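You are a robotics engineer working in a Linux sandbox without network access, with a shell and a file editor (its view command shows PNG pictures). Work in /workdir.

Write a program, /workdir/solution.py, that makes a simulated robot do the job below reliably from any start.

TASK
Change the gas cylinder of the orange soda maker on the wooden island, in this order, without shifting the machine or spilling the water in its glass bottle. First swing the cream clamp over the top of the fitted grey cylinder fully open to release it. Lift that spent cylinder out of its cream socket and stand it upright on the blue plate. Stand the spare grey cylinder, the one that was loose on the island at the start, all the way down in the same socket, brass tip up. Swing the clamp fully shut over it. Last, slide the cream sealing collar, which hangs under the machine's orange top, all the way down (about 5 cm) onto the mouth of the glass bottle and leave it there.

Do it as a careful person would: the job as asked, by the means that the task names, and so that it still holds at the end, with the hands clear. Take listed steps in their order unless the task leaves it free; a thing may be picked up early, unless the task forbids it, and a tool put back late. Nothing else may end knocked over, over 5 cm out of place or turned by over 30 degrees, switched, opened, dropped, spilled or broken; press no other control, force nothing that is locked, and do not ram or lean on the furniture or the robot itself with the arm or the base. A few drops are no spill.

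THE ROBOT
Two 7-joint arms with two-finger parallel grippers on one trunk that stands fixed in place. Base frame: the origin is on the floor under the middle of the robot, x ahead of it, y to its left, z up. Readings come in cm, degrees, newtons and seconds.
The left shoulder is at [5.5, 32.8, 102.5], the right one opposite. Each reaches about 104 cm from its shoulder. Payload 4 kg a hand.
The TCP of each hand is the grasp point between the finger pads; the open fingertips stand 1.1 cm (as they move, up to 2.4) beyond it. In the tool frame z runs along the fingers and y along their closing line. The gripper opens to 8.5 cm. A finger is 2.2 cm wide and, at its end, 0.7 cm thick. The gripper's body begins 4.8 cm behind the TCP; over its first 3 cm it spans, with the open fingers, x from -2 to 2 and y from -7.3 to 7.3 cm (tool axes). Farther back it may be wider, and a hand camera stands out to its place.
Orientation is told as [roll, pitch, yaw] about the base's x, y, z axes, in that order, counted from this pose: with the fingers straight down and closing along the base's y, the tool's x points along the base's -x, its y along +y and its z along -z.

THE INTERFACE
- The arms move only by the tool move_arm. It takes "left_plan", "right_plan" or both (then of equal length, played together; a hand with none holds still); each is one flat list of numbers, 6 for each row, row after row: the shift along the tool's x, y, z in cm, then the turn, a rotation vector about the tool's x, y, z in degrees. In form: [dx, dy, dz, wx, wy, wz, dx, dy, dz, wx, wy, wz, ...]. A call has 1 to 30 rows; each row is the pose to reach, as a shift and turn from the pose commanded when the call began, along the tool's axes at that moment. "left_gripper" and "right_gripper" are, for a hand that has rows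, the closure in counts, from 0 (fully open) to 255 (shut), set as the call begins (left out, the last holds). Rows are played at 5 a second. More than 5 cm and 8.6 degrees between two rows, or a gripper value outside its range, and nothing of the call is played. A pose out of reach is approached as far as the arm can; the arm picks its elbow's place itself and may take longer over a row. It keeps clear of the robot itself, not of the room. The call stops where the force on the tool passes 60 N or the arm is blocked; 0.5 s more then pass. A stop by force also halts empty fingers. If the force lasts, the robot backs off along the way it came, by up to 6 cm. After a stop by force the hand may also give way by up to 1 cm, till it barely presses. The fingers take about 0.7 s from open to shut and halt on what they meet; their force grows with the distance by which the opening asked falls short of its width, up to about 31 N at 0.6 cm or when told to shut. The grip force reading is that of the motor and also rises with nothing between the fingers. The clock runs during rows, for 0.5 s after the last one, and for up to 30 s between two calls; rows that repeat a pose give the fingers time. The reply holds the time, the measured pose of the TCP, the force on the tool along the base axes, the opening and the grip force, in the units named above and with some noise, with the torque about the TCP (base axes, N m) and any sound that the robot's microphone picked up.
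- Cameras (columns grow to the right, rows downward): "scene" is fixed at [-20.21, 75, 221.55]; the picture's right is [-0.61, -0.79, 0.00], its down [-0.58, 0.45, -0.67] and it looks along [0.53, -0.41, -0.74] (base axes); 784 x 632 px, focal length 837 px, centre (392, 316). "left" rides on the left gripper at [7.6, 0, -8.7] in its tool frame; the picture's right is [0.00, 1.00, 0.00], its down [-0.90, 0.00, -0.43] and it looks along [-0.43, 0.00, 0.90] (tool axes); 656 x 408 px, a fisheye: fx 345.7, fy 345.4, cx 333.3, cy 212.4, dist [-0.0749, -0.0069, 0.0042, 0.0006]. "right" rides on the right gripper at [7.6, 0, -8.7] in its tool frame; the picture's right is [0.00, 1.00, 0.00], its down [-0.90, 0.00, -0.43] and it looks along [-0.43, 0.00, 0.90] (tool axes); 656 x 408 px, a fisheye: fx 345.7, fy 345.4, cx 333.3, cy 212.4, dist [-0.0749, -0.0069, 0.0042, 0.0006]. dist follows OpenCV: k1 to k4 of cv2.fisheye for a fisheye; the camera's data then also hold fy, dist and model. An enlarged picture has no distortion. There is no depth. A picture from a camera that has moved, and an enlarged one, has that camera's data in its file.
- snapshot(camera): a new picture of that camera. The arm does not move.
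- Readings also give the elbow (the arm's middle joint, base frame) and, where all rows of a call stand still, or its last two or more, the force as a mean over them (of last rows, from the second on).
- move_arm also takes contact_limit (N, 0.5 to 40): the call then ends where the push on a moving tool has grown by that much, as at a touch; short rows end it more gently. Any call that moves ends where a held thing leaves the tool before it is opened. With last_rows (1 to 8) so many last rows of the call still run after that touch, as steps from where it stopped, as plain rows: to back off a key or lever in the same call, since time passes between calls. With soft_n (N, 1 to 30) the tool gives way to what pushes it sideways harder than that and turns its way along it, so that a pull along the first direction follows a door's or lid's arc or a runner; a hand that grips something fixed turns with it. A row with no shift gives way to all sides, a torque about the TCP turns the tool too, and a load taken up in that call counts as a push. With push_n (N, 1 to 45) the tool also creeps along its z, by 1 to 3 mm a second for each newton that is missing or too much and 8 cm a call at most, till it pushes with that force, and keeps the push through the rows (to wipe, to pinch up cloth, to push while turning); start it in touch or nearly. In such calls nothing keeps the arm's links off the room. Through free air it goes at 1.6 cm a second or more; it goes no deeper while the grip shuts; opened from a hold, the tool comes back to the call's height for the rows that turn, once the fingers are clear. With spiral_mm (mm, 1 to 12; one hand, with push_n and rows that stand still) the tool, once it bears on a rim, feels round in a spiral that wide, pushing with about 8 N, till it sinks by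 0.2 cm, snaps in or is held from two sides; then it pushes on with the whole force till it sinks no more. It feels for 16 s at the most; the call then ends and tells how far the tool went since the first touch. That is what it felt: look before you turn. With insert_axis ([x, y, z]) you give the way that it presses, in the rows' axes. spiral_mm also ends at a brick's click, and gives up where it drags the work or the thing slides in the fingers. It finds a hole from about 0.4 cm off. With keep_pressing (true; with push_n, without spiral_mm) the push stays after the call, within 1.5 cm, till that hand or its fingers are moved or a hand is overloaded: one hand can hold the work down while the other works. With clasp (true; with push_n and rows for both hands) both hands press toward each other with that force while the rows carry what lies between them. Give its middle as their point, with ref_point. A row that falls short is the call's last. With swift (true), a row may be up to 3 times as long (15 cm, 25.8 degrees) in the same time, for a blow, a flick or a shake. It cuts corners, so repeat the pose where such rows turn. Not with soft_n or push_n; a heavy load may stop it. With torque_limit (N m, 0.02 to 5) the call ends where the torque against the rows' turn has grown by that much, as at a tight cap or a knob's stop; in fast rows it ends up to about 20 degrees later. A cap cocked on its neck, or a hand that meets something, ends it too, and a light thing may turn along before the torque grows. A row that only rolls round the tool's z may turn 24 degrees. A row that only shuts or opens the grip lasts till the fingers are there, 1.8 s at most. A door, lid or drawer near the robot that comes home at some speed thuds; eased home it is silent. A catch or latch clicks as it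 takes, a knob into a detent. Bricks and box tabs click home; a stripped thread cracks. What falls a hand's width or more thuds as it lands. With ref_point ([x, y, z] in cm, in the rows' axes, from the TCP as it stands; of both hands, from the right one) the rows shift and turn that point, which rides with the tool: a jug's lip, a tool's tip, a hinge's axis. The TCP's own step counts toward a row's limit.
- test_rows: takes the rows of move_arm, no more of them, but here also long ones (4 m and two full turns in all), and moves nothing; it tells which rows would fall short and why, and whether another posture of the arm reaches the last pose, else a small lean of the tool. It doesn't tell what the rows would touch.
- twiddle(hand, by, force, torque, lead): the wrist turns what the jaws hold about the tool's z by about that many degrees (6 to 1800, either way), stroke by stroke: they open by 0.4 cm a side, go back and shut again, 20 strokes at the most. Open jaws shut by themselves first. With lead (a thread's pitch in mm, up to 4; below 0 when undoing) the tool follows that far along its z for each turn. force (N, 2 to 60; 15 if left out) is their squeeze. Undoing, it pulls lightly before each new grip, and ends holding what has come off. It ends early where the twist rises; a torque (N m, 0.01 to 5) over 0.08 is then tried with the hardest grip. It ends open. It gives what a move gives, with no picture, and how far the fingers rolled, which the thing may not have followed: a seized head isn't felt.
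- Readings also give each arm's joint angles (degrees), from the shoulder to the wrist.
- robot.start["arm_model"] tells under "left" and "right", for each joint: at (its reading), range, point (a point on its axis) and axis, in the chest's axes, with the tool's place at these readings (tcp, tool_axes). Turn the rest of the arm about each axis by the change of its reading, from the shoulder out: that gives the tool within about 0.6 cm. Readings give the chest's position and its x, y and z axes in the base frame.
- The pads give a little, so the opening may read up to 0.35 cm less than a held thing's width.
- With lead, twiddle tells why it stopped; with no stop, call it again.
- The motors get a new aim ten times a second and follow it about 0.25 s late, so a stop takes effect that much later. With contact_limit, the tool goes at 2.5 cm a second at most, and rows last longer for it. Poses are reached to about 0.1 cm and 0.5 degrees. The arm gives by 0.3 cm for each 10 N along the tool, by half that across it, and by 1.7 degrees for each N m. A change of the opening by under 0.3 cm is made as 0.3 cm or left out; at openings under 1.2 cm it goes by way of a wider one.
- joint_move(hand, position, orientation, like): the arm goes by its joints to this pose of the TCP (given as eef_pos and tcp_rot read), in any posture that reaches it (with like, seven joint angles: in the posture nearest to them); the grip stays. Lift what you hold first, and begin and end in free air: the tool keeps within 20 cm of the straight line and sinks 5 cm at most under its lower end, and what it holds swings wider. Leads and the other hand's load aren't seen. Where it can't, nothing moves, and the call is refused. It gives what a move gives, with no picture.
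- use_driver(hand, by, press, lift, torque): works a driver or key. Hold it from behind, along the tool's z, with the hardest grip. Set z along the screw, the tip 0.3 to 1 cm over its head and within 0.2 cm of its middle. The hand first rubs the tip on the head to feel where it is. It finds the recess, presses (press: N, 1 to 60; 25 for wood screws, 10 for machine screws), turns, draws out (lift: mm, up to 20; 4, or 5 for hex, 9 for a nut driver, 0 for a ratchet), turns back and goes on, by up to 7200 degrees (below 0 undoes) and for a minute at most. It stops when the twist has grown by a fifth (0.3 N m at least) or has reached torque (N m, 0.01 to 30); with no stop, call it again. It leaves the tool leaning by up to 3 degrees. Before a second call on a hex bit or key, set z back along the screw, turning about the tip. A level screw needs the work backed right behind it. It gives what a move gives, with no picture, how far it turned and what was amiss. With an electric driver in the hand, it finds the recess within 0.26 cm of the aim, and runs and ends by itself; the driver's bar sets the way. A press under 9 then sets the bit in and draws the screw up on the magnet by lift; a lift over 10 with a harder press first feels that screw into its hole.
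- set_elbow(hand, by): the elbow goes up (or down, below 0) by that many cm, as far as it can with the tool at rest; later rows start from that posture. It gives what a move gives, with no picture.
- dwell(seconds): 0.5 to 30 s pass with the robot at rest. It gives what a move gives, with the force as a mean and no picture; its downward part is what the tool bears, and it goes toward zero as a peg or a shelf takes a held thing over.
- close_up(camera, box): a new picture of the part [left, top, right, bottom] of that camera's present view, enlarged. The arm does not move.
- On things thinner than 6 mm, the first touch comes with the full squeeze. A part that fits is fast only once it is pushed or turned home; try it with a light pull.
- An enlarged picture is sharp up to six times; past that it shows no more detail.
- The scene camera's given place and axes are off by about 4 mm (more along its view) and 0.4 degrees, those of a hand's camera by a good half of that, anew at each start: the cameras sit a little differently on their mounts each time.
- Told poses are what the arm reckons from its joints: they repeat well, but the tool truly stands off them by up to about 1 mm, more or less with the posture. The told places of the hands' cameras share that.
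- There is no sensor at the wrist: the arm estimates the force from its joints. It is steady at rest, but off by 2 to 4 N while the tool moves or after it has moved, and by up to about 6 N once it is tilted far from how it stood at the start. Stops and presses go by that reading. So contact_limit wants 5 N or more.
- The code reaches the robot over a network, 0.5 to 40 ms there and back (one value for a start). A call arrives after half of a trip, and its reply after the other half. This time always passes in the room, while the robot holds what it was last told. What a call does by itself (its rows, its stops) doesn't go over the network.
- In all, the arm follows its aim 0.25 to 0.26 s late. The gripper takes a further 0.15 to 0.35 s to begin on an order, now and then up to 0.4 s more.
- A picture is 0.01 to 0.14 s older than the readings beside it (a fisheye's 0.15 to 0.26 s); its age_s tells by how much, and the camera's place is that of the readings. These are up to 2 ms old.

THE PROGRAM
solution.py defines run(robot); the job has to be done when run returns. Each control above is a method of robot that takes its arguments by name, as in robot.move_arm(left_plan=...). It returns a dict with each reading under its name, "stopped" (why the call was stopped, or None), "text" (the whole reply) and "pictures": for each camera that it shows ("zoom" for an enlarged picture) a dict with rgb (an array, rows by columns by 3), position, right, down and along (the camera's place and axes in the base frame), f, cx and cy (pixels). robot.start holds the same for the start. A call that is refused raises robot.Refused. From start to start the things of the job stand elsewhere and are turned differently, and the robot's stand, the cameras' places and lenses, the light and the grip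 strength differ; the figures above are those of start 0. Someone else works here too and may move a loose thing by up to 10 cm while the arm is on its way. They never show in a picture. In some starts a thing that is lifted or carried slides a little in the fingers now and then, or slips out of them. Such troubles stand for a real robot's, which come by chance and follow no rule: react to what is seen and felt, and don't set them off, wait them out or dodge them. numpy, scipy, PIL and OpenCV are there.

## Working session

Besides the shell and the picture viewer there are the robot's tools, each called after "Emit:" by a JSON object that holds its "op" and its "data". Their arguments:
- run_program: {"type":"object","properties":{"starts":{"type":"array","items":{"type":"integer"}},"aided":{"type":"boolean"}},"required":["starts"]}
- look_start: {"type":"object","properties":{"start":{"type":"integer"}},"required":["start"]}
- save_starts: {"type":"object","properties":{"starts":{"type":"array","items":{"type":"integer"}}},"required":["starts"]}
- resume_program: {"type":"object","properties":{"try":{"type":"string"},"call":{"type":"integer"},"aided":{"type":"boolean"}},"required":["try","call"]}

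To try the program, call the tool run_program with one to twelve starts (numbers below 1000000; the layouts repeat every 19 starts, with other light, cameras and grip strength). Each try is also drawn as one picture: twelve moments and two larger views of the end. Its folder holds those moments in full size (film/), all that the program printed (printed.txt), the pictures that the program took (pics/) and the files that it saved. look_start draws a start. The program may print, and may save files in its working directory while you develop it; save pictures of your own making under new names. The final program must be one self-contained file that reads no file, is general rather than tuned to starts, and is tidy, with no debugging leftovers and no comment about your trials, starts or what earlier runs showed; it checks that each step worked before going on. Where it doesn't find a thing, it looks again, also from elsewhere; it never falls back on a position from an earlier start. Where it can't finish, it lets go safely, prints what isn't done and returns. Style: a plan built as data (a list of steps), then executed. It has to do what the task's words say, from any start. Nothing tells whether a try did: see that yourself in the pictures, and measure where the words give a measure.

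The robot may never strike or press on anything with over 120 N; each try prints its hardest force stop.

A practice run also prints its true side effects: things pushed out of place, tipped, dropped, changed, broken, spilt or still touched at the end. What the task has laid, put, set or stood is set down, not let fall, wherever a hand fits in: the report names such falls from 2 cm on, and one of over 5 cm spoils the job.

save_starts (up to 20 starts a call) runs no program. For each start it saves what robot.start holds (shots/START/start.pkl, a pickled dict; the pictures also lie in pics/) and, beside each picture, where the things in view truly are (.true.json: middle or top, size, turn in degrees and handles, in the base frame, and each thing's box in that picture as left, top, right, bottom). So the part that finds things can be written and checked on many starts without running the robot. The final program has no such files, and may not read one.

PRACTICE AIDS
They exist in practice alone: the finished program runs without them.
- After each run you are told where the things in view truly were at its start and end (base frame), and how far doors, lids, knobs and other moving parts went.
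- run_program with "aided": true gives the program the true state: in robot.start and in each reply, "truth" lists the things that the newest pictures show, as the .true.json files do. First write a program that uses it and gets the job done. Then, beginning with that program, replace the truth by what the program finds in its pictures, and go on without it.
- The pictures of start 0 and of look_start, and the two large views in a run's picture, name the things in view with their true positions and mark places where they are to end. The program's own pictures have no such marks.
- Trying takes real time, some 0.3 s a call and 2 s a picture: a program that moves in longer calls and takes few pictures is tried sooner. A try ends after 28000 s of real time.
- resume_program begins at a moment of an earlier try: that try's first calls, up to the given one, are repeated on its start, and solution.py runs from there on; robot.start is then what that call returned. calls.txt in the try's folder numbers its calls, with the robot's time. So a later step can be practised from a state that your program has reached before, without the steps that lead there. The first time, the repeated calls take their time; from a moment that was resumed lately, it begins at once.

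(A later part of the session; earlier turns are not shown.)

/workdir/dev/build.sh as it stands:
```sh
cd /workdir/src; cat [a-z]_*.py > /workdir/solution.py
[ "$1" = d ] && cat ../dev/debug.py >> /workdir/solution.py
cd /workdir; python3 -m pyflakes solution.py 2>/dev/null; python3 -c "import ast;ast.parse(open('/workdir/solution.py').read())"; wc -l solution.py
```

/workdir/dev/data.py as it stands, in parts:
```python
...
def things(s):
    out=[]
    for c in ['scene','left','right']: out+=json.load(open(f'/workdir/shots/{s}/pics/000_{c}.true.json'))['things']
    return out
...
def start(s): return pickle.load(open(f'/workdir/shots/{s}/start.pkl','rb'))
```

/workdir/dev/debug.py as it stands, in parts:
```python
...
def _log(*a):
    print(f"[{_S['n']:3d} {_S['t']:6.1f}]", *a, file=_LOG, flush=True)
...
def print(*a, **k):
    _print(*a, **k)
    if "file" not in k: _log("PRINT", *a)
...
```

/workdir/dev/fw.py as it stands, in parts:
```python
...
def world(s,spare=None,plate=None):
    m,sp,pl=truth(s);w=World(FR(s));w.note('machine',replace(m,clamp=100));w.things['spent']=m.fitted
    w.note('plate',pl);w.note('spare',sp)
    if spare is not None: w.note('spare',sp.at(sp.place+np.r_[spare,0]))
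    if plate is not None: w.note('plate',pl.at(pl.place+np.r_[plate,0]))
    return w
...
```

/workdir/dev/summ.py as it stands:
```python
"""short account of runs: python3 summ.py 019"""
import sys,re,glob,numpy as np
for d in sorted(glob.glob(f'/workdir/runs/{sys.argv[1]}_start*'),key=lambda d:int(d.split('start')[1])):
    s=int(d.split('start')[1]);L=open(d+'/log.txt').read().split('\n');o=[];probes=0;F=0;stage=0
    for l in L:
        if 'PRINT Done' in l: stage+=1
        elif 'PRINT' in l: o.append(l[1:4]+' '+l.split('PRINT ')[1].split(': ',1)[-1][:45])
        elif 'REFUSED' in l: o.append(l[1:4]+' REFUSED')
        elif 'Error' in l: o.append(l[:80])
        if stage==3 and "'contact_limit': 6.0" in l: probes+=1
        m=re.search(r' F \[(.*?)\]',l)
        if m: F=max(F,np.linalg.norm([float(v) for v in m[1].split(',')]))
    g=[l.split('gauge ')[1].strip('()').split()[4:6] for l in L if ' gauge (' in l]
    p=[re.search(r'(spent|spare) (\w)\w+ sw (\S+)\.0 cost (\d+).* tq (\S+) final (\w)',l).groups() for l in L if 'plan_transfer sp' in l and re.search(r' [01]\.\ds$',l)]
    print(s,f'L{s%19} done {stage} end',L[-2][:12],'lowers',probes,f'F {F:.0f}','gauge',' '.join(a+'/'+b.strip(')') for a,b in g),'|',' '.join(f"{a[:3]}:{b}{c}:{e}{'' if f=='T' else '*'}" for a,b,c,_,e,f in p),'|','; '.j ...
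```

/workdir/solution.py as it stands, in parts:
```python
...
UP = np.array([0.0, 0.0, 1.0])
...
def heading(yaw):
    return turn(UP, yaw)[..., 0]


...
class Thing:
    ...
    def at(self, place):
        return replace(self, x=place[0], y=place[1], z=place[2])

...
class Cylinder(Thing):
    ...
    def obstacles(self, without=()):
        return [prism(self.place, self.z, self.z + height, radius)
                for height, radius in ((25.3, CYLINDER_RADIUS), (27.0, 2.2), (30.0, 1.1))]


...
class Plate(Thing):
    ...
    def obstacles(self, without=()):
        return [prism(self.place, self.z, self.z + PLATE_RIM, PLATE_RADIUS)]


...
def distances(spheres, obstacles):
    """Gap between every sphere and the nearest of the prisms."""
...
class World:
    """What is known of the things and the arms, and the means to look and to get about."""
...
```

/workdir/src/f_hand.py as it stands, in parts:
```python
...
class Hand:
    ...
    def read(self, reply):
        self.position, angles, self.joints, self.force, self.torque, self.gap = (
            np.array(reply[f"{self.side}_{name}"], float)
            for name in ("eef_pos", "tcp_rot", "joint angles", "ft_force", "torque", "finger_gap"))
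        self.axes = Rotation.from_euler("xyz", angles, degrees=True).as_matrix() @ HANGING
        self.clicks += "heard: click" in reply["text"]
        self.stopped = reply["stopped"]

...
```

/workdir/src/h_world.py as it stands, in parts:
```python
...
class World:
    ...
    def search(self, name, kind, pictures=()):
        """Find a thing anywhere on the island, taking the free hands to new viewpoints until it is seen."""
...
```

```bash
cd /workdir/dev; cat > fake.py <<'E'


# ======== development: a wrong belief stands in for a thing that somebody has moved
_ex = execute; _B = {}
def execute(world, step):
    rng = np.random.default_rng(int(world.robot.start["pictures"]["scene"]["rgb"].sum()) + len(step.title))
    name = {remove_spent: "plate", insert_spare: "spare"}.get(step.act)
    if name:
        t = world.things[name]
        while True:
            c = t.at(t.place + heading(rng.uniform(0, 360)) * rng.uniform(3, 10))
            if distances(np.r_[c.place + UP, 3 if name == "spare" else 10.5][None], world.obstacles((name,)))[0] > 2: break
        world.things[name] = c; _B[name] = rng.uniform(24, 40); print("FAKE", name, (c.place - t.place).round(1), round(_B[name]))
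    _ex(world, step)
_fi = World.find
def _find(w, name, *a):
    if name in _B:
        if min(np.linalg.norm(h.position - w.things[name].place - 19 * UP) for h in w.hands) > _B[name]: return None
        del _B[name]; _log("UNBLIND", name)
    return _fi(w, name, *a)
World.find = _find
E
sh build.sh d; cat fake.py >> ../solution.py
```

```text
1691 solution.py
```

Emit:
{"op": "run_program", "data": {"starts": [152,153,154,156,157,159,160,163,166,169], "aided": true}}

```text
start 152: the program ran to its end; ended at 371 s after 319 calls; force stops 0; side effects: none; picture: runs/024_start152/film.png
truly, at the start (base frame, cm): soda maker cylinder clamp middle [83.2, 28.3, 123.7], turned to -0.0 degrees (shut 0.0, open 100.0); soda gas cylinder middle [83.2, 28.6, 107.8], turned 0.0 degrees; side plate middle [40.4, 32.0, 92.1], turned 9.0 degrees; soda gas cylinder middle [75.7, 2.4, 106.0], turned -161.0 degrees; soda maker cylinder bay top [83.2, 28.6, 92.8], turned -180.0 degrees; soda maker sealing head middle [83.2, 41.8, 117.4], slid to 0.06 (shut 0.0, open 5.3)
truly, at the end (base frame, cm): soda maker cylinder clamp middle [83.2, 28.3, 123.7], turned to -0.0 degrees (shut 0.0, open 100.0); soda gas cylinder middle [40.9, 31.7, 106.5], turned 35.0 degrees; side plate middle [40.4, 32.0, 92.1], turned 9.0 degrees; soda gas cylinder middle [83.1, 28.6, 107.8], turned -143.0 degrees; soda maker cylinder bay top [83.2, 28.6, 92.8], turned 180.0 degrees; soda maker sealing head middle [83.2, 41.8, 112.1], slid to 5.3 (shut 0.0, open 5.3); soda maker gas button middle [83.2, 39.8, 124.8], slid to -0.0 (shut 0.0, open 0.3)
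truly, parts that move: soda maker cylinder clamp turns from 0 (shut) to 100 (open) degrees: -0 at the start, -0 to 100 on the way, -0 at the end; soda maker sealing head slides from 0 (shut) to 53 (open) mm: 0.6 at the start, 0.4 to 53 on the way, 53 at the end; soda maker gas button slides from 0 (shut) to 3 (open) mm: -0 at the start, -0 to -0 on the way, -0 at the end
Done: find the soda maker, the plate and the spare cylinder.
Done: swing the clamp open.
FAKE plate [-2.3  7.6  0. ] 32
Trying again to stand the spent cylinder on the plate: moved: the blue plate.
Done: stand the spent cylinder on the plate.
FAKE spare [-1.3  6.2  0. ] 36
Trying again to stand the spare cylinder in the socket: moved: the spare cylinder.
Done: stand the spare cylinder in the socket.
Done: swing the clamp shut.
Done: slide the collar down onto the bottle.
Done: take the hands clear.
calls 319 t 370.6

start 153: the program ran to its end; ended at 431 s after 356 calls; force stops 0; side effects: none; picture: runs/024_start153/film.png
truly, at the start (base frame, cm): soda maker cylinder clamp middle [71.4, 19.3, 123.7], turned to -0.0 degrees (shut 0.0, open 100.0); soda gas cylinder middle [71.4, 19.6, 107.8], turned 0.0 degrees; side plate middle [30.8, 49.7, 92.1], turned 75.0 degrees; soda gas cylinder middle [76.8, -8.6, 106.0], turned -50.0 degrees; soda maker cylinder bay top [71.4, 19.6, 92.8], turned -180.0 degrees; soda maker sealing head middle [71.4, 32.8, 117.4], slid to 0.06 (shut 0.0, open 5.3); soda maker middle [71.4, 26.6, 107.7], turned -180.0 degrees; soda maker gas button middle [71.4, 30.8, 124.8], slid to -0.0 (shut 0.0, open 0.3); soda carafe middle [71.4, 31.8, 101.9], turned -135.0 degrees
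truly, at the end (base frame, cm): soda maker cylinder clamp middle [71.4, 19.3, 123.7], turned to -0.0 degrees (shut 0.0, open 100.0); soda gas cylinder middle [31.5, 49.8, 106.5], turned 5.0 degrees; side plate middle [30.8, 49.7, 92.1], turned 75.0 degrees; soda gas cylinder middle [71.5, 19.7, 107.8], turned -51.0 degrees; soda maker cylinder bay top [71.4, 19.6, 92.8], turned -180.0 degrees; soda maker sealing head middle [71.4, 32.8, 112.1], slid to 5.3 (shut 0.0, open 5.3); soda maker gas button middle [71.4, 30.8, 124.8], slid to -0.0 (shut 0.0, open 0.3); soda maker middle [71.4, 26.6, 107.7], turned -180.0 degrees
truly, parts that move: soda maker cylinder clamp turns from 0 (shut) to 100 (open) degrees: -0 at the start, -0 to 100 on the way, -0 at the end; soda maker sealing head slides from 0 (shut) to 53 (open) mm: 0.6 at the start, 0.4 to 53 on the way, 53 at the end; soda maker gas button slides from 0 (shut) to 3 (open) mm: -0 at the start, -0 to -0 on the way, -0 at the end
Done: find the soda maker, the plate and the spare cylinder.
Done: swing the clamp open.
FAKE plate [ 0.6 -3.5  0. ] 24
Trying again to stand the spent cylinder on the plate: moved: the blue plate.
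Done: stand the spent cylinder on the plate.
FAKE spare [-6.6 -7.2  0. ] 29
Trying again to stand the spare cylinder in the socket: moved: the spare cylinder.
Done: stand the spare cylinder in the socket.
Done: swing the clamp shut.
Done: slide the collar down onto the bottle.
Done: take the hands clear.
calls 356 t 430.5

start 154: the program ran to its end; ended at 470 s after 372 calls; force stops 0; side effects: none; picture: runs/024_start154/film.png
truly, at the start (base frame, cm): soda maker cylinder clamp middle [64.2, -25.1, 123.7], turned to -0.0 degrees (shut 0.0, open 100.0); soda gas cylinder middle [64.4, -24.9, 107.8], turned -45.0 degrees; side plate middle [57.7, 22.8, 92.1], turned -97.0 degrees; soda gas cylinder middle [49.1, -52.4, 106.0], turned 132.0 degrees; soda maker cylinder bay top [64.4, -24.9, 92.8], turned 135.0 degrees; soda maker sealing head middle [73.7, -15.6, 117.4], slid to 0.06 (shut 0.0, open 5.3); soda maker middle [69.3, -20.0, 107.7], turned 135.0 degrees; soda maker gas button middle [72.3, -17.0, 124.8], slid to -0.0 (shut 0.0, open 0.3); soda carafe middle [73.0, -16.3, 101.9], turned 180.0 degrees
truly, at the end (base frame, cm): soda maker cylinder clamp middle [64.2, -25.1, 123.7], turned to -0.0 degrees (shut 0.0, open 100.0); soda gas cylinder middle [57.9, 21.6, 106.5], turned -15.0 degrees; side plate middle [57.7, 22.8, 92.1], turned -97.0 degrees; soda gas cylinder middle [64.3, -25.0, 107.8], turned 131.0 degrees; soda maker cylinder bay top [64.4, -24.9, 92.8], turned 135.0 degrees; soda maker sealing head middle [73.7, -15.6, 112.1], slid to 5.3 (shut 0.0, open 5.3); soda maker gas button middle [72.3, -17.0, 124.8], slid to -0.0 (shut 0.0, open 0.3)
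truly, parts that move: soda maker cylinder clamp turns from 0 (shut) to 100 (open) degrees: -0 at the start, -0 to 100 on the way, -0 at the end; soda maker sealing head slides from 0 (shut) to 53 (open) mm: 0.6 at the start, 0.4 to 53 on the way, 53 at the end; soda maker gas button slides from 0 (shut) to 3 (open) mm: -0 at the start, -0 to -0 on the way, -0 at the end
Done: find the soda maker, the plate and the spare cylinder.
Done: swing the clamp open.
FAKE plate [-6.6  6.4  0. ] 34
Trying again to stand the spent cylinder on the plate: moved: the blue plate.
Done: stand the spent cylinder on the plate.
FAKE spare [0.1 9.9 0. ] 24
Trying again to stand the spare cylinder in the socket: moved: the spare cylinder.
Done: stand the spare cylinder in the socket.
Done: swing the clamp shut.
Done: slide the collar down onto the bottle.
Done: take the hands clear.
calls 372 t 470.2

start 156: the program ran to its end; ended at 456 s after 370 calls; force stops 0; side effects: none; picture: runs/024_start156/film.png
truly, at the start (base frame, cm): soda maker cylinder clamp middle [54.1, -23.8, 123.7], turned to -0.0 degrees (shut 0.0, open 100.0); soda gas cylinder middle [54.3, -23.6, 107.8], turned -45.0 degrees; side plate middle [58.6, 17.4, 92.1], turned -159.0 degrees; soda gas cylinder middle [46.3, -40.7, 106.0], turned -67.0 degrees; soda maker cylinder bay top [54.3, -23.6, 92.8], turned 135.0 degrees; soda maker sealing head middle [63.6, -14.3, 117.4], slid to 0.06 (shut 0.0, open 5.3); soda maker middle [59.2, -18.7, 107.7], turned 135.0 degrees; soda maker gas button middle [62.2, -15.7, 124.8], slid to -0.0 (shut 0.0, open 0.3); soda carafe middle [62.9, -15.0, 101.9], turned 180.0 degrees
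truly, at the end (base frame, cm): soda maker cylinder clamp middle [54.1, -23.8, 123.7], turned to -0.0 degrees (shut 0.0, open 100.0); soda gas cylinder middle [58.3, 17.4, 106.5], turned -22.0 degrees; side plate middle [58.6, 17.4, 92.1], turned -159.0 degrees; soda gas cylinder middle [54.3, -23.6, 107.8], turned -68.0 degrees; soda maker cylinder bay top [54.3, -23.6, 92.8], turned 135.0 degrees; soda maker sealing head middle [63.6, -14.3, 112.1], slid to 5.3 (shut 0.0, open 5.3); soda maker gas button middle [62.2, -15.7, 124.8], slid to -0.0 (shut 0.0, open 0.3); soda maker middle [59.2, -18.7, 107.7], turned 135.0 degrees
truly, parts that move: soda maker cylinder clamp turns from 0 (shut) to 100 (open) degrees: -0 at the start, -0 to 100 on the way, -0 at the end; soda maker sealing head slides from 0 (shut) to 53 (open) mm: 0.6 at the start, 0.4 to 53 on the way, 53 at the end; soda maker gas button slides from 0 (shut) to 3 (open) mm: -0 at the start, -0 to -0 on the way, -0 at the end
Done: find the soda maker, the plate and the spare cylinder.
Done: swing the clamp open.
FAKE plate [4.2 6.6 0. ] 27
Trying again to stand the spent cylinder on the plate: moved: the blue plate.
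Done: stand the spent cylinder on the plate.
FAKE spare [-2.  -4.2  0. ] 39
Trying again to stand the spare cylinder in the socket: moved: the spare cylinder.
Done: stand the spare cylinder in the socket.
Done: swing the clamp shut.
Done: slide the collar down onto the bottle.
Done: take the hands clear.
calls 370 t 455.8

start 157: the program ran to its end; ended at 510 s after 442 calls; force stops 0; side effects: none; picture: runs/024_start157/film.png
truly, at the start (base frame, cm): soda maker cylinder clamp middle [65.9, 31.9, 123.7], turned to -0.0 degrees (shut 0.0, open 100.0); soda gas cylinder middle [65.9, 32.2, 107.8], turned 0.0 degrees; side plate middle [19.3, 52.8, 92.1], turned 21.0 degrees; soda gas cylinder middle [56.1, 11.2, 106.0], turned -160.0 degrees; soda maker cylinder bay top [65.9, 32.2, 92.8], turned -180.0 degrees; soda maker sealing head middle [65.9, 45.4, 117.4], slid to 0.06 (shut 0.0, open 5.3); soda maker middle [65.9, 39.2, 107.7], turned -180.0 degrees; soda maker gas button middle [65.9, 43.4, 124.8], slid to -0.0 (shut 0.0, open 0.3); soda carafe middle [65.9, 44.4, 101.9], turned -135.0 degrees
truly, at the end (base frame, cm): soda maker cylinder clamp middle [65.9, 31.9, 123.7], turned to -0.0 degrees (shut 0.0, open 100.0); soda gas cylinder middle [19.3, 53.6, 106.5], turned 42.0 degrees; side plate middle [19.3, 52.8, 92.1], turned 21.0 degrees; soda gas cylinder middle [66.0, 32.2, 107.8], turned -142.0 degrees; soda maker cylinder bay top [65.9, 32.2, 92.8], turned 180.0 degrees; soda maker sealing head middle [65.9, 45.4, 112.1], slid to 5.3 (shut 0.0, open 5.3); soda maker gas button middle [65.9, 43.4, 124.8], slid to -0.0 (shut 0.0, open 0.3); soda maker middle [65.9, 39.2, 107.7], turned 180.0 degrees
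truly, parts that move: soda maker cylinder clamp turns from 0 (shut) to 100 (open) degrees: -0 at the start, -0 to 100 on the way, -0 at the end; soda maker sealing head slides from 0 (shut) to 53 (open) mm: 0.6 at the start, 0.4 to 53 on the way, 53 at the end; soda maker gas button slides from 0 (shut) to 3 (open) mm: -0 at the start, -0 to -0 on the way, -0 at the end
Done: find the soda maker, the plate and the spare cylinder.
Done: swing the clamp open.
FAKE plate [-0.5  6.3  0. ] 27
Trying again to stand the spent cylinder on the plate: moved: the blue plate.
Done: stand the spent cylinder on the plate.
FAKE spare [-2.6 -2.1  0. ] 33
Trying again to stand the spare cylinder in the socket: moved: the spare cylinder.
Done: stand the spare cylinder in the socket.
Done: swing the clamp shut.
Done: slide the collar down onto the bottle.
Done: take the hands clear.
calls 442 t 509.5

start 159: the program ran to its end; ended at 439 s after 369 calls; force stops 0; side effects: none; picture: runs/024_start159/film.png
truly, at the start (base frame, cm): soda maker cylinder clamp middle [60.8, 29.9, 123.7], turned to -0.0 degrees (shut 0.0, open 100.0); soda gas cylinder middle [60.8, 30.2, 107.8], turned 0.0 degrees; side plate middle [35.4, 64.8, 92.1], turned 166.0 degrees; soda gas cylinder middle [58.3, 6.1, 106.0], turned -178.0 degrees; soda maker cylinder bay top [60.8, 30.2, 92.8], turned -180.0 degrees; soda maker sealing head middle [60.8, 43.4, 117.4], slid to 0.06 (shut 0.0, open 5.3); soda maker middle [60.8, 37.2, 107.7], turned -180.0 degrees; soda maker gas button middle [60.8, 41.4, 124.8], slid to -0.0 (shut 0.0, open 0.3); soda carafe middle [60.8, 42.4, 101.9], turned -135.0 degrees
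truly, at the end (base frame, cm): soda maker cylinder clamp middle [60.8, 29.9, 123.7], turned to -0.0 degrees (shut 0.0, open 100.0); soda gas cylinder middle [35.7, 64.3, 106.5], turned 42.0 degrees; side plate middle [35.4, 64.8, 92.1], turned 166.0 degrees; soda gas cylinder middle [60.9, 30.3, 107.8], turned -178.0 degrees; soda maker cylinder bay top [60.8, 30.2, 92.8], turned 180.0 degrees; soda maker sealing head middle [60.8, 43.4, 112.1], slid to 5.3 (shut 0.0, open 5.3); soda maker gas button middle [60.8, 41.4, 124.8], slid to -0.0 (shut 0.0, open 0.3); soda maker middle [60.8, 37.2, 107.7], turned 180.0 degrees; soda carafe middle [60.8, 42.4, 101.9], turned -135.0 degrees
truly, parts that move: soda maker cylinder clamp turns from 0 (shut) to 100 (open) degrees: -0 at the start, -0 to 100 on the way, -0 at the end; soda maker sealing head slides from 0 (shut) to 53 (open) mm: 0.6 at the start, 0.4 to 53 on the way, 53 at the end; soda maker gas button slides from 0 (shut) to 3 (open) mm: -0 at the start, -0 to -0 on the way, -0 at the end
Done: find the soda maker, the plate and the spare cylinder.
Done: swing the clamp open.
FAKE plate [ 4.7 -6.2  0. ] 27
Trying again to stand the spent cylinder on the plate: moved: the blue plate.
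Done: stand the spent cylinder on the plate.
FAKE spare [ 4.1 -0.7  0. ] 36
Trying again to stand the spare cylinder in the socket: moved: the spare cylinder.
Done: stand the spare cylinder in the socket.
Done: swing the clamp shut.
Done: slide the collar down onto the bottle.
Done: take the hands clear.
calls 369 t 439.3

start 160: the program ran to its end; ended at 432 s after 353 calls; force stops 0; side effects: none; picture: runs/024_start160/film.png
truly, at the start (base frame, cm): soda maker cylinder clamp middle [64.2, -20.8, 123.7], turned to -0.0 degrees (shut 0.0, open 100.0); soda gas cylinder middle [64.4, -20.6, 107.8], turned -45.0 degrees; side plate middle [61.2, 10.8, 92.1], turned -5.0 degrees; soda gas cylinder middle [51.5, -45.3, 106.0], turned -52.0 degrees; soda maker cylinder bay top [64.4, -20.6, 92.8], turned 135.0 degrees; soda maker sealing head middle [73.7, -11.3, 117.4], slid to 0.06 (shut 0.0, open 5.3); soda maker middle [69.3, -15.7, 107.7], turned 135.0 degrees; soda maker gas button middle [72.3, -12.7, 124.8], slid to -0.0 (shut 0.0, open 0.3); soda carafe middle [73.0, -12.0, 101.9], turned 180.0 degrees
truly, at the end (base frame, cm): soda maker cylinder clamp middle [64.2, -20.8, 123.7], turned to -0.0 degrees (shut 0.0, open 100.0); soda gas cylinder middle [61.3, 10.2, 106.5], turned -13.0 degrees; side plate middle [61.2, 10.8, 92.1], turned -6.0 degrees; soda gas cylinder middle [64.3, -20.7, 107.8], turned -52.0 degrees; soda maker cylinder bay top [64.4, -20.6, 92.8], turned 135.0 degrees; soda maker sealing head middle [73.7, -11.3, 112.1], slid to 5.3 (shut 0.0, open 5.3); soda maker gas button middle [72.3, -12.7, 124.8], slid to -0.0 (shut 0.0, open 0.3)
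truly, parts that move: soda maker cylinder clamp turns from 0 (shut) to 100 (open) degrees: -0 at the start, -0 to 100 on the way, -0 at the end; soda maker sealing head slides from 0 (shut) to 53 (open) mm: 0.6 at the start, 0.4 to 53 on the way, 53 at the end; soda maker gas button slides from 0 (shut) to 3 (open) mm: -0 at the start, -0 to -0 on the way, -0 at the end
Done: find the soda maker, the plate and the spare cylinder.
Done: swing the clamp open.
FAKE plate [1.5 8.7 0. ] 27
Trying again to stand the spent cylinder on the plate: moved: the blue plate.
Done: stand the spent cylinder on the plate.
FAKE spare [-0.4  8.5  0. ] 33
Trying again to stand the spare cylinder in the socket: moved: the spare cylinder.
Done: stand the spare cylinder in the socket.
Done: swing the clamp shut.
Done: slide the collar down onto the bottle.
Done: take the hands clear.
calls 353 t 431.7

start 163: the program ran to its end; ended at 463 s after 397 calls; force stops 0; side effects: none; picture: runs/024_start163/film.png
truly, at the start (base frame, cm): soda maker cylinder clamp middle [84.7, 20.2, 123.7], turned to -0.0 degrees (shut 0.0, open 100.0); soda gas cylinder middle [84.7, 20.5, 107.8], turned 0.0 degrees; side plate middle [50.9, 45.1, 92.1], turned 83.0 degrees; soda gas cylinder middle [75.6, 5.4, 106.0], turned -11.0 degrees; soda maker sealing head middle [84.7, 33.6, 117.4], slid to 0.06 (shut 0.0, open 5.3)
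truly, at the end (base frame, cm): soda maker cylinder clamp middle [84.7, 20.2, 123.7], turned to -0.0 degrees (shut 0.0, open 100.0); soda gas cylinder middle [51.2, 45.1, 106.5], turned 18.0 degrees; side plate middle [50.9, 45.1, 92.1], turned 83.0 degrees; soda gas cylinder middle [84.6, 20.5, 107.8], turned -14.0 degrees; soda maker cylinder bay top [84.7, 20.5, 92.8], turned -180.0 degrees; soda maker sealing head middle [84.7, 33.6, 112.1], slid to 5.3 (shut 0.0, open 5.3); soda maker gas button middle [84.7, 31.7, 124.8], slid to -0.0 (shut 0.0, open 0.3)
truly, parts that move: soda maker cylinder clamp turns from 0 (shut) to 100 (open) degrees: -0 at the start, -0 to 100 on the way, -0 at the end; soda maker sealing head slides from 0 (shut) to 53 (open) mm: 0.6 at the start, 0.4 to 53 on the way, 53 at the end; soda maker gas button slides from 0 (shut) to 3 (open) mm: -0 at the start, -0 to -0 on the way, -0 at the end
Done: find the soda maker, the plate and the spare cylinder.
Done: swing the clamp open.
FAKE plate [-4.  -0.3  0. ] 30
Trying again to stand the spent cylinder on the plate: moved: the blue plate.
Done: stand the spent cylinder on the plate.
FAKE spare [8.9 3.9 0. ] 35
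Trying again to stand the spare cylinder in the socket: moved: the spare cylinder.
Done: stand the spare cylinder in the socket.
Done: swing the clamp shut.
Done: slide the collar down onto the bottle.
Done: take the hands clear.
calls 397 t 462.8

start 166: the program ran to its end; ended at 416 s after 380 calls; force stops 0; side effects: none; picture: runs/024_start166/film.png
truly, at the start (base frame, cm): soda maker cylinder clamp middle [63.1, 36.4, 123.7], turned to -0.0 degrees (shut 0.0, open 100.0); soda gas cylinder middle [63.1, 36.7, 107.8], turned 0.0 degrees; side plate middle [22.1, 53.2, 92.1], turned -65.0 degrees; soda gas cylinder middle [68.5, 23.3, 106.0], turned 127.0 degrees; soda maker cylinder bay top [63.1, 36.7, 92.8], turned -180.0 degrees; soda maker sealing head middle [63.1, 49.9, 117.4], slid to 0.06 (shut 0.0, open 5.3); soda maker middle [63.1, 43.7, 107.7], turned -180.0 degrees; soda maker gas button middle [63.1, 47.9, 124.8], slid to -0.0 (shut 0.0, open 0.3); soda carafe middle [63.1, 48.9, 101.9], turned -135.0 degrees
truly, at the end (base frame, cm): soda maker cylinder clamp middle [63.1, 36.4, 123.7], turned to -0.0 degrees (shut 0.0, open 100.0); soda gas cylinder middle [21.6, 53.4, 106.5], turned 65.0 degrees; side plate middle [22.1, 53.2, 92.1], turned -65.0 degrees; soda gas cylinder middle [63.1, 36.7, 107.8], turned 140.0 degrees; soda maker cylinder bay top [63.1, 36.7, 92.8], turned 180.0 degrees; soda maker sealing head middle [63.1, 49.9, 112.1], slid to 5.3 (shut 0.0, open 5.3); soda maker gas button middle [63.1, 47.9, 124.8], slid to -0.0 (shut 0.0, open 0.3); soda maker middle [63.1, 43.7, 107.7], turned 180.0 degrees
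truly, parts that move: soda maker cylinder clamp turns from 0 (shut) to 100 (open) degrees: -0 at the start, -0 to 100 on the way, -0 at the end; soda maker sealing head slides from 0 (shut) to 53 (open) mm: 0.6 at the start, 0.4 to 53 on the way, 53 at the end; soda maker gas button slides from 0 (shut) to 3 (open) mm: -0 at the start, -0 to -0 on the way, -0 at the end
Done: find the soda maker, the plate and the spare cylinder.
Done: swing the clamp open.
FAKE plate [ 3.1 -3.8  0. ] 32
Trying again to stand the spent cylinder on the plate: moved: the blue plate.
Done: stand the spent cylinder on the plate.
FAKE spare [ 7.5 -5.8  0. ] 32
Trying again to stand the spare cylinder in the socket: moved: the spare cylinder.
Done: stand the spare cylinder in the socket.
Done: swing the clamp shut.
Done: slide the collar down onto the bottle.
Done: take the hands clear.
calls 380 t 415.6

start 169: the program ran to its end; ended at 465 s after 385 calls; force stops 0; side effects: none; picture: runs/024_start169/film.png
truly, at the start (base frame, cm): soda maker cylinder clamp middle [78.1, 19.7, 123.7], turned to -0.0 degrees (shut 0.0, open 100.0); soda gas cylinder middle [78.1, 20.0, 107.8], turned 0.0 degrees; side plate middle [39.7, 51.3, 92.1], turned 77.0 degrees; soda gas cylinder middle [81.8, -11.1, 106.0], turned -84.0 degrees; soda maker cylinder bay top [78.1, 20.0, 92.8], turned -180.0 degrees; soda maker sealing head middle [78.1, 33.2, 117.4], slid to 0.06 (shut 0.0, open 5.3); soda maker middle [78.1, 27.0, 107.7], turned -180.0 degrees; soda maker gas button middle [78.1, 31.2, 124.8], slid to -0.0 (shut 0.0, open 0.3); soda carafe middle [78.1, 32.2, 101.9], turned -135.0 degrees
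truly, at the end (base frame, cm): soda maker cylinder clamp middle [78.1, 19.7, 123.7], turned to -0.0 degrees (shut 0.0, open 100.0); soda gas cylinder middle [39.0, 52.0, 106.5], turned 34.0 degrees; side plate middle [39.7, 51.3, 92.1], turned 77.0 degrees; soda gas cylinder middle [78.1, 19.9, 107.8], turned -19.0 degrees; soda maker cylinder bay top [78.1, 20.0, 92.8], turned 180.0 degrees; soda maker sealing head middle [78.1, 33.2, 112.1], slid to 5.3 (shut 0.0, open 5.3); soda maker gas button middle [78.1, 31.2, 124.8], slid to -0.0 (shut 0.0, open 0.3)
truly, parts that move: soda maker cylinder clamp turns from 0 (shut) to 100 (open) degrees: -0 at the start, -0 to 100 on the way, -0 at the end; soda maker sealing head slides from 0 (shut) to 53 (open) mm: 0.6 at the start, 0.4 to 53 on the way, 53 at the end; soda maker gas button slides from 0 (shut) to 3 (open) mm: -0 at the start, -0 to -0 on the way, -0 at the end
Done: find the soda maker, the plate and the spare cylinder.
Done: swing the clamp open.
FAKE plate [2.6 5.8 0. ] 27
Trying again to stand the spent cylinder on the plate: moved: the blue plate.
Done: stand the spent cylinder on the plate.
FAKE spare [ 5.3 -2.4  0. ] 36
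Trying again to stand the spare cylinder in the socket: moved: the spare cylinder.
Trying again to stand the spare cylinder in the socket: moved: the spare cylinder.
Done: stand the spare cylinder in the socket.
Done: swing the clamp shut.
Done: slide the collar down onto the bottle.
Done: take the hands clear.
calls 385 t 465.0
```

```bash
cd /workdir/dev; cat > t10.py <<'E'
import sys,re,glob,numpy as np,os
rows={}
for d in sorted(glob.glob('/workdir/runs/019_start*')+glob.glob('/workdir/runs/02[34]_start*')):
    s=int(d.split('start')[1]);L=open(d+'/log.txt').read().split('\n');stage=0;last={};o=[];prev=None
    for l in L:
        if 'PRINT Done' in l:
            stage+=1
            if stage==3: o.append('P '+prev+' S '+last.get('spent',''))
            if stage==4: o.append('in '+last.get('spare',''))
        m=re.search(r'find (\w+) (?:\(.*?\) (\S+ d\d+)|None)',l)
        if m: last[m[1]]=m[2] or 'None'
        if stage==2 and "'contact_limit': 6.0" in l: prev=last['plate']
        if stage==3 and "'contact_limit': 5.0" in l: o.append('M '+last['machine'])
    rows.setdefault(s%19,[]).append(' '.join(o))
for k in sorted(rows): print(k,' | '.join(rows[k]))
E
python3 t10.py | cut -c1-260; python3 summ.py 024 | cut -c1-110; grep -h REFUSED ../runs/02[34]*/log.txt | cut -c1-200
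```

```text
0 P 74/0 d100 S 172/23 d22 in 166/28 d22 | P 78/0 d132 S 165/26 d22 M 138/54 d19 in 161/23 d22 | P 69/1 d148 S 174/21 d22 M 135/65 d19 in 166/15 d22
1 P 66/1 d131 S 161/33 d22 in 125/65 d22 | P 62/0 d167 S 178/20 d22 M 118/27 d19 in 163/19 d22
2 P 63/1 d162 S 167/27 d22 in 151/34 d22 | P 68/0 d95 S 172/22 d22 M 126/33 d19 in 158/24 d22
3  | P 61/1 d171 S 174/19 d22 M 126/24 d19 in 169/15 d22
4  | P 39/1 d266 S 190/4 d22 M 140/41 d19 in 164/20 d22 | P 67/1 d91 S 175/18 d22 M 151/28 d19 in 163/24 d22
5 P 54/0 d129 S 181/13 d22 in 161/23 d22 | P 61/0 d170 S 161/34 d22 M 145/17 d19 in 146/40 d22
6 P 59/0 d118 S 168/27 d22 in 171/15 d22 | P 67/0 d150 S 184/9 d22 M 146/19 d19 in 156/31 d22
7 P 64/1 d95 S 173/18 d22 in 167/16 d22 | P 66/0 d95 S 176/19 d22 M 142/18 d19 in 166/21 d22
8 P 73/1 d95 S 184/10 d22 in 170/15 d22 | P 71/0 d91 S 168/32 d22 M 123/36 d19 in 160/26 d22
9 P 53/0 d95 S 164/27 d22 in 156/29 d22 | P 67/0 d131 S 170/21 d22 M 134/29 d19 in 167/20 d22
10 P 67/0 d90 S 177/15 d22 in 158/29 d22 | P 67/0 d90 S 175/19 d22 M 136/50 d19 in 160/24 d22
11 P 70/1 d112 S 190/4 d22 M 157/55 d19 in 171/16 d22
12 P 66/0 d134 S 153/41 d22 in 141/40 d22 | P 66/0 d134 S 153/42 d22 M 121/24 d19 in 149/36 d22
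13 P 62/0 d147 S 174/20 d22 M 147/67 d19 in 155/30 d22
14 P 61/0 d102 S 183/13 d22 M 135/21 d19 in 164/18 d22 | P 66/0 d98 S 187/8 d22 M 147/28 d19 in 170/16 d22
15 P 61/1 d136 S 181/13 d22 M 152/50 d19 in 172/12 d22
16 P 77/0 d128 S 186/10 d22 M 154/35 d19 in 156/28 d22
17 P 67/0 d128 S 174/21 d22 M 135/64 d19 in 161/26 d22
18 P 66/0 d95 S 176/15 d22 M 115/42 d20 in 179/17 d22
152 L0 done 7 end [319  370.6] lowers 1 F 15 gauge 100.74/0.00 -0.06/0.00 -0.06/5.19 | spe:l55:31.4 spe:l55:24
153 L1 done 7 end [356  430.5] lowers 1 F 19 gauge 101.02/0.00 -0.00/0.00 -0.00/5.17 | spe:r55:34.0 spe:r55:32
154 L2 done 7 end [372  470.2] lowers 1 F 21 gauge 102.17/0.00 0.58/0.00 0.58/5.26 | spe:r30:28.6 spa:r30:19.2
156 L4 done 7 end [370  455.8] lowers 1 F 15 gauge 100.97/0.00 0.54/0.00 0.54/5.21 | spe:l-30:33.2 spe:l-30:26
157 L5 done 7 end [442  509.5] lowers 1 F 23 gauge 100.59/0.00 -0.22/0.00 -0.22/5.17 | spa:l-30:22.3 spe:l55:2
159 L7 done 7 end [369  439.3] lowers 1 F 19 gauge 100.56/0.00 -0.46/0.00 -0.46/5.26 | spe:l30:20.5 spe:l30:15
160 L8 done 7 end [353  431.7] lowers 2 F 15 gauge 98.61/0.00 0.60/0.00 0.60/5.22 | spe:r30:25.8 spa:r30:19.7 
163 L11 done 7 end [397  462.8] lowers 1 F 15 gauge 100.39/0.00 -0.36/0.00 -0.36/5.18 | spa:l30:28.7 spa:l30:2
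166 L14 done 7 end [380  415.6] lowers 1 F 17 gauge 90.27/0.00 90.38/0.00 100.58/0.00 -0.12/0.00 -0.12/5.17 | 
169 L17 done 7 end [385  465.0] lowers 1 F 19 gauge 100.95/0.00 -0.98/0.00 -0.98/5.17 | spe:l30:31.8 spe:l30:2
[ 38   43.0] joint_move REFUSED it found no way there; nothing moved
[ 38   41.5] joint_move REFUSED it found no way there; nothing moved
```

```bash
cd /workdir; wc -l src/*; cat dev/build.sh; cat src/a_head* src/b_things*
```

```text
   81 src/a_head.py
  164 src/b_things.py
  208 src/c_vision.py
   91 src/d_find.py
  187 src/e_arm.py
  125 src/f_hand.py
  201 src/g_plan.py
  160 src/h_world.py
  232 src/i_carry.py
  177 src/j_steps.py
 1626 total
cd /workdir/src; cat [a-z]_*.py > /workdir/solution.py
[ "$1" = d ] && cat ../dev/debug.py >> /workdir/solution.py
cd /workdir; python3 -m pyflakes solution.py 2>/dev/null; python3 -c "import ast;ast.parse(open('/workdir/solution.py').read())"; wc -l solution.py
"""Change the gas cylinder of the soda maker.

The things are found by fitting their outlines to the camera pictures. Every motion is
rehearsed on a model of the arm and of the things before it is made, and every step of PLAN
is checked by sight or touch before the next one begins. Lengths are in cm, angles in
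degrees, forces in N. Heights of parts are counted from the island's top.
"""
import itertools
import warnings
from contextlib import suppress
from dataclasses import dataclass, replace
from typing import Callable

import cv2
import numpy as np
from scipy import ndimage
from scipy.sparse import csr_matrix
from scipy.sparse.csgraph import dijkstra
from scipy.spatial import ConvexHull
from scipy.spatial.transform import Rotation

UP = np.array([0.0, 0.0, 1.0])
WORKTOP = 91.0              # height of the island's top
WORK_AREA = ((5.0, 115.0), (-95.0, 95.0))

# Gas cylinder: (height, radius) along its outline.
BODY_PROFILE = [(0.0, 2.75), (0.3, 3.0), (23.4, 3.0), (25.0, 2.79), (25.5, 2.67), (26.9, 1.8), (27.5, 1.1)]
TIP_PROFILE = [(27.5, 1.0), (30.0, 1.0)]
CYLINDER_RADIUS, CYLINDER_WEIGHT = 3.0, 12.0
GRIP_HEIGHT, HIGHEST_GRIP = 19.0, 22.0

PLATE_RADIUS, PLATE_RIM, PLATE_FLOOR = 10.5, 2.1, 0.5

# Machine frame: origin under the socket's middle, x toward the bottle, z up.
SOCKET_FLOOR, SOCKET_RIM, SOCKET_RADIUS = 1.8, 4.8, 3.85
SOCKET_LIP = 5.0            # where a cylinder that misses the socket comes to rest
HINGE = np.array([3.8, 0.0, 33.5])
CLAMP_THICKNESS, CLAMP_OPEN = 1.5, 100.0
COLLAR_TRAVEL = 5.3
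HANDLE_TOP = np.array([19.0, 0.0, 27.2])


class Trouble(Exception):
    """A step cannot be finished."""


class Changed(Exception):
    """Things are not as the running step assumed, so it has to begin anew."""


# ---------------------------------------------------------------- geometry

def unit(vector):
    return vector / np.maximum(np.linalg.norm(vector, axis=-1, keepdims=True), 1e-9)


def wrap(angle):
    return (angle + 180.0) % 360.0 - 180.0


def turn(axis, angle):
    """Rotation matrices about one axis, for an array of angles."""
    x, y, z = axis
    cross = np.array([[0.0, -z, y], [z, 0.0, -x], [-y, x, 0.0]])
    angle = np.radians(angle)[..., None, None]
    return np.eye(3) + np.sin(angle) * cross + (1.0 - np.cos(angle)) * (cross @ cross)


def aim(yaw, pitch=0.0, roll=0.0):
    """Tool axes with the fingers heading along yaw, dipped by pitch, the camera on top."""
    level = np.array([[0.0, 0.0, 1.0], [0.0, -1.0, 0.0], [1.0, 0.0, 0.0]])
    return turn(UP, yaw) @ turn((0, 1, 0), pitch) @ level @ turn(UP, roll)


def heading(yaw):
    return turn(UP, yaw)[..., 0]


def rotation_between(first, second):
    """Rotation vector in degrees, in the first frame's axes, that leads to the second."""
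    return Rotation.from_matrix(first.T @ second).as_rotvec(degrees=True)


# ---------------------------------------------------------------- models of the things

class Solid:
    """A convex part, known by its corner points."""

    def __init__(self, points):
        hull = ConvexHull(points)
        self.points = points[hull.vertices]
        self.faces = np.unique(hull.equations.round(4), axis=0)

    @classmethod
    def turned(cls, profile, x=0.0, y=0.0, sides=36):
        around = heading(np.arange(sides) * 360.0 / sides)
        return cls(np.vstack([around * radius + [x, y, height] for height, radius in profile]))

    @classmethod
    def block(cls, low, high, rounding):
        ball = unit(np.array([p for p in itertools.product((-1, -0.4, 0, 0.4, 1), repeat=3)
                              if max(np.abs(p)) == 1]))
        corners = itertools.product(*zip(np.add(low, rounding), np.subtract(high, rounding)))
        return cls(np.vstack([corner + rounding * ball for corner in np.array(list(corners))]))

    def outline(self, eye, spacing):
        """Points along the silhouette seen from eye, and the silhouette's direction there."""
        rays = unit(self.points - eye)
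        ahead = unit(rays.mean(axis=0))
        right = unit(np.cross(ahead, [0.01, 0.02, 1.0]))
        flat = rays @ np.array([right, np.cross(ahead, right)]).T / np.maximum(rays @ ahead, 0.05)[:, None]
        loop = self.points[cv2.convexHull(flat.astype(np.float32) * 1000, returnPoints=False)[:, 0]]
        loop = np.vstack([loop, loop[:1]])
        sides = np.diff(loop, axis=0)
        run = np.r_[0.0, np.cumsum(np.linalg.norm(sides, axis=1))]
        at = np.arange(spacing / 2, run[-1], spacing)
        side = np.searchsorted(run, at) - 1
        along = unit(sides[side])
        return loop[side] + along * (at - run[side])[:, None], along

    def hides(self, eye, points):
        """Whether the part lies between eye and each point."""
        height = self.faces[:, :3] @ eye + self.faces[:, 3]
        slope = (points - eye) @ self.faces[:, :3].T
        share = -height / np.where(np.abs(slope) < 1e-9, 1e-9, slope)
        enter = np.where(slope < 0, share, 0.0).max(axis=1)
        leave = np.where(slope >= 0, share, 1.0).min(axis=1)
        return (enter < leave) & (enter < 1.0 - 0.1 / np.linalg.norm(points - eye, axis=1))


BODY, TIP = Solid.turned(BODY_PROFILE), Solid.turned(TIP_PROFILE, sides=24)
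DISH = Solid.turned([(1.8, PLATE_RADIUS), (PLATE_RIM, PLATE_RADIUS)], sides=60)
FRAME = [Solid.block((4.2, -6.85, 29.7), (16.2, 6.85, 33.5), 0.95),
         Solid.block((-4.7, -6.95, 0.0), (18.8, 6.95, SOCKET_FLOOR), 0.75),
         Solid.turned([(SOCKET_FLOOR, SOCKET_RADIUS), (SOCKET_RIM, SOCKET_RADIUS)]),
         Solid.turned([(SOCKET_FLOOR, 0.7), (29.7, 0.7)], 5.3, 6.0, 12),
         Solid.turned([(SOCKET_FLOOR, 0.7), (29.7, 0.7)], 5.3, -6.0, 12),
         Solid.turned([(33.5, 1.95), (34.1, 1.95)], 11.2, 0.0, 24)]
CLAMP = Solid.block((-8.0, -2.2, -CLAMP_THICKNESS), (-0.2, 2.2, 0.0), 0.25)
COLLAR = [Solid.turned([(25.55, 3.2), (27.2, 3.2)], 12.2),
          Solid(Solid.turned([(15.4, 0.75), (20.75, 0.75)], 26.45, 0.0, 12).points[:, ::-1])]


def prism(centre, bottom, top, radius=0.0, half=(0.0, 0.0), yaw=0.0):
    """An upright obstacle: a rectangle, grown by radius, between two heights."""
    return [centre[0], centre[1], np.cos(np.radians(yaw)), np.sin(np.radians(yaw)), *half, radius, bottom, top]


@dataclass(frozen=True)
class Thing:
    """Every kind has parts to be seen, obstacles to be avoided, and the hits and doubt of a fit."""
    x: float = 0.0
    y: float = 0.0
    z: float = WORKTOP

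    @property
    def place(self):
        return np.array([self.x, self.y, self.z])

    def at(self, place):
        return replace(self, x=place[0], y=place[1], z=place[2])

    def distance(self, place):
        return np.hypot(self.x - place[0], self.y - place[1])


@dataclass(frozen=True)
class Cylinder(Thing):
    """Its place is the middle of its foot; it leans toward x and y by the given angles."""
    lean_x: float = 0.0
    lean_y: float = 0.0

    LEAST_HITS = 28
    DOUBT = {"x": 1.0, "y": 1.0, "z": 0.25}

    @property
    def axes(self):
        return Rotation.from_rotvec([-self.lean_y, self.lean_x, 0.0], degrees=True).as_matrix()

    @property
    def lean(self):
        return np.hypot(self.lean_x, self.lean_y)

    def parts(self):
        axes = self.axes
        return [(BODY, axes, self.place), (TIP, axes, self.place)]

    def obstacles(self, without=()):
        return [prism(self.place, self.z, self.z + height, radius)
                for height, radius in ((25.3, CYLINDER_RADIUS), (27.0, 2.2), (30.0, 1.1))]


@dataclass(frozen=True)
class Plate(Thing):
    LEAST_HITS = 25
    DOUBT = {"x": 1.0, "y": 1.0}

    def parts(self):
        return [(DISH, np.eye(3), self.place)]

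    def obstacles(self, without=()):
        return [prism(self.place, self.z, self.z + PLATE_RIM, PLATE_RADIUS)]


@dataclass(frozen=True)
class Machine(Thing):
    yaw: float = 0.0
    clamp: float = 0.0
    collar: float = 0.0

    LEAST_HITS = 80
    DOUBT = {"x": 0.8, "y": 0.8, "z": 0.25, "yaw": 1.5}

    @property
    def axes(self):
        return turn(UP, self.yaw)

    def point(self, local):
        return self.place + np.asarray(local) @ self.axes.T

    @property
    def fitted(self):
        return Cylinder(self.x, self.y, self.z + SOCKET_FLOOR)

    def parts(self):
        axes = self.axes
        return ([(solid, axes, self.place) for solid in FRAME]
                + [(CLAMP, axes @ turn((0, 1, 0), self.clamp), self.point(HINGE))]
                + [(solid, axes, self.place - self.collar * UP) for solid in COLLAR])

    def obstacles(self, without=()):
        def shape(x, y, bottom, top, radius=0.0, half=(0.0, 0.0)):
            return prism(self.point((x, y, 0.0)), self.z + bottom, self.z + top, radius, half, self.yaw)

        swept = CLAMP.points @ turn((0, 1, 0), self.clamp).T + HINGE
        low, high = swept.min(axis=0), swept.max(axis=0)
        shapes = {
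            "frame": [shape(6.9, 0, 0, SOCKET_FLOOR, half=(11.75, 7.0)),
                      shape(0, 0, 0, SOCKET_RIM, SOCKET_RADIUS),
                      shape(5.3, 6, 0, 30.0, 0.7), shape(5.3, -6, 0, 30.0, 0.7),
                      shape(10.2, 0, 29.7, 33.5, 0.95, (5.05, 5.9)), shape(11.2, 0, 33.0, 34.5, 2.0),
                      shape(12.2, 0, 0, 16.0, 4.4), shape(12.2, 0, 0, 30.0, 3.5)],
            "clamp": [shape((low[0] + high[0]) / 2, 0, low[2], high[2], half=((high[0] - low[0]) / 2, 2.25))],
            "handle": [shape(18.0, 0, 25.5 - self.collar, 27.1 - self.collar, half=(3.0, 0.8))]}
        return [item for name, items in shapes.items() if name not in without for item in items]
```

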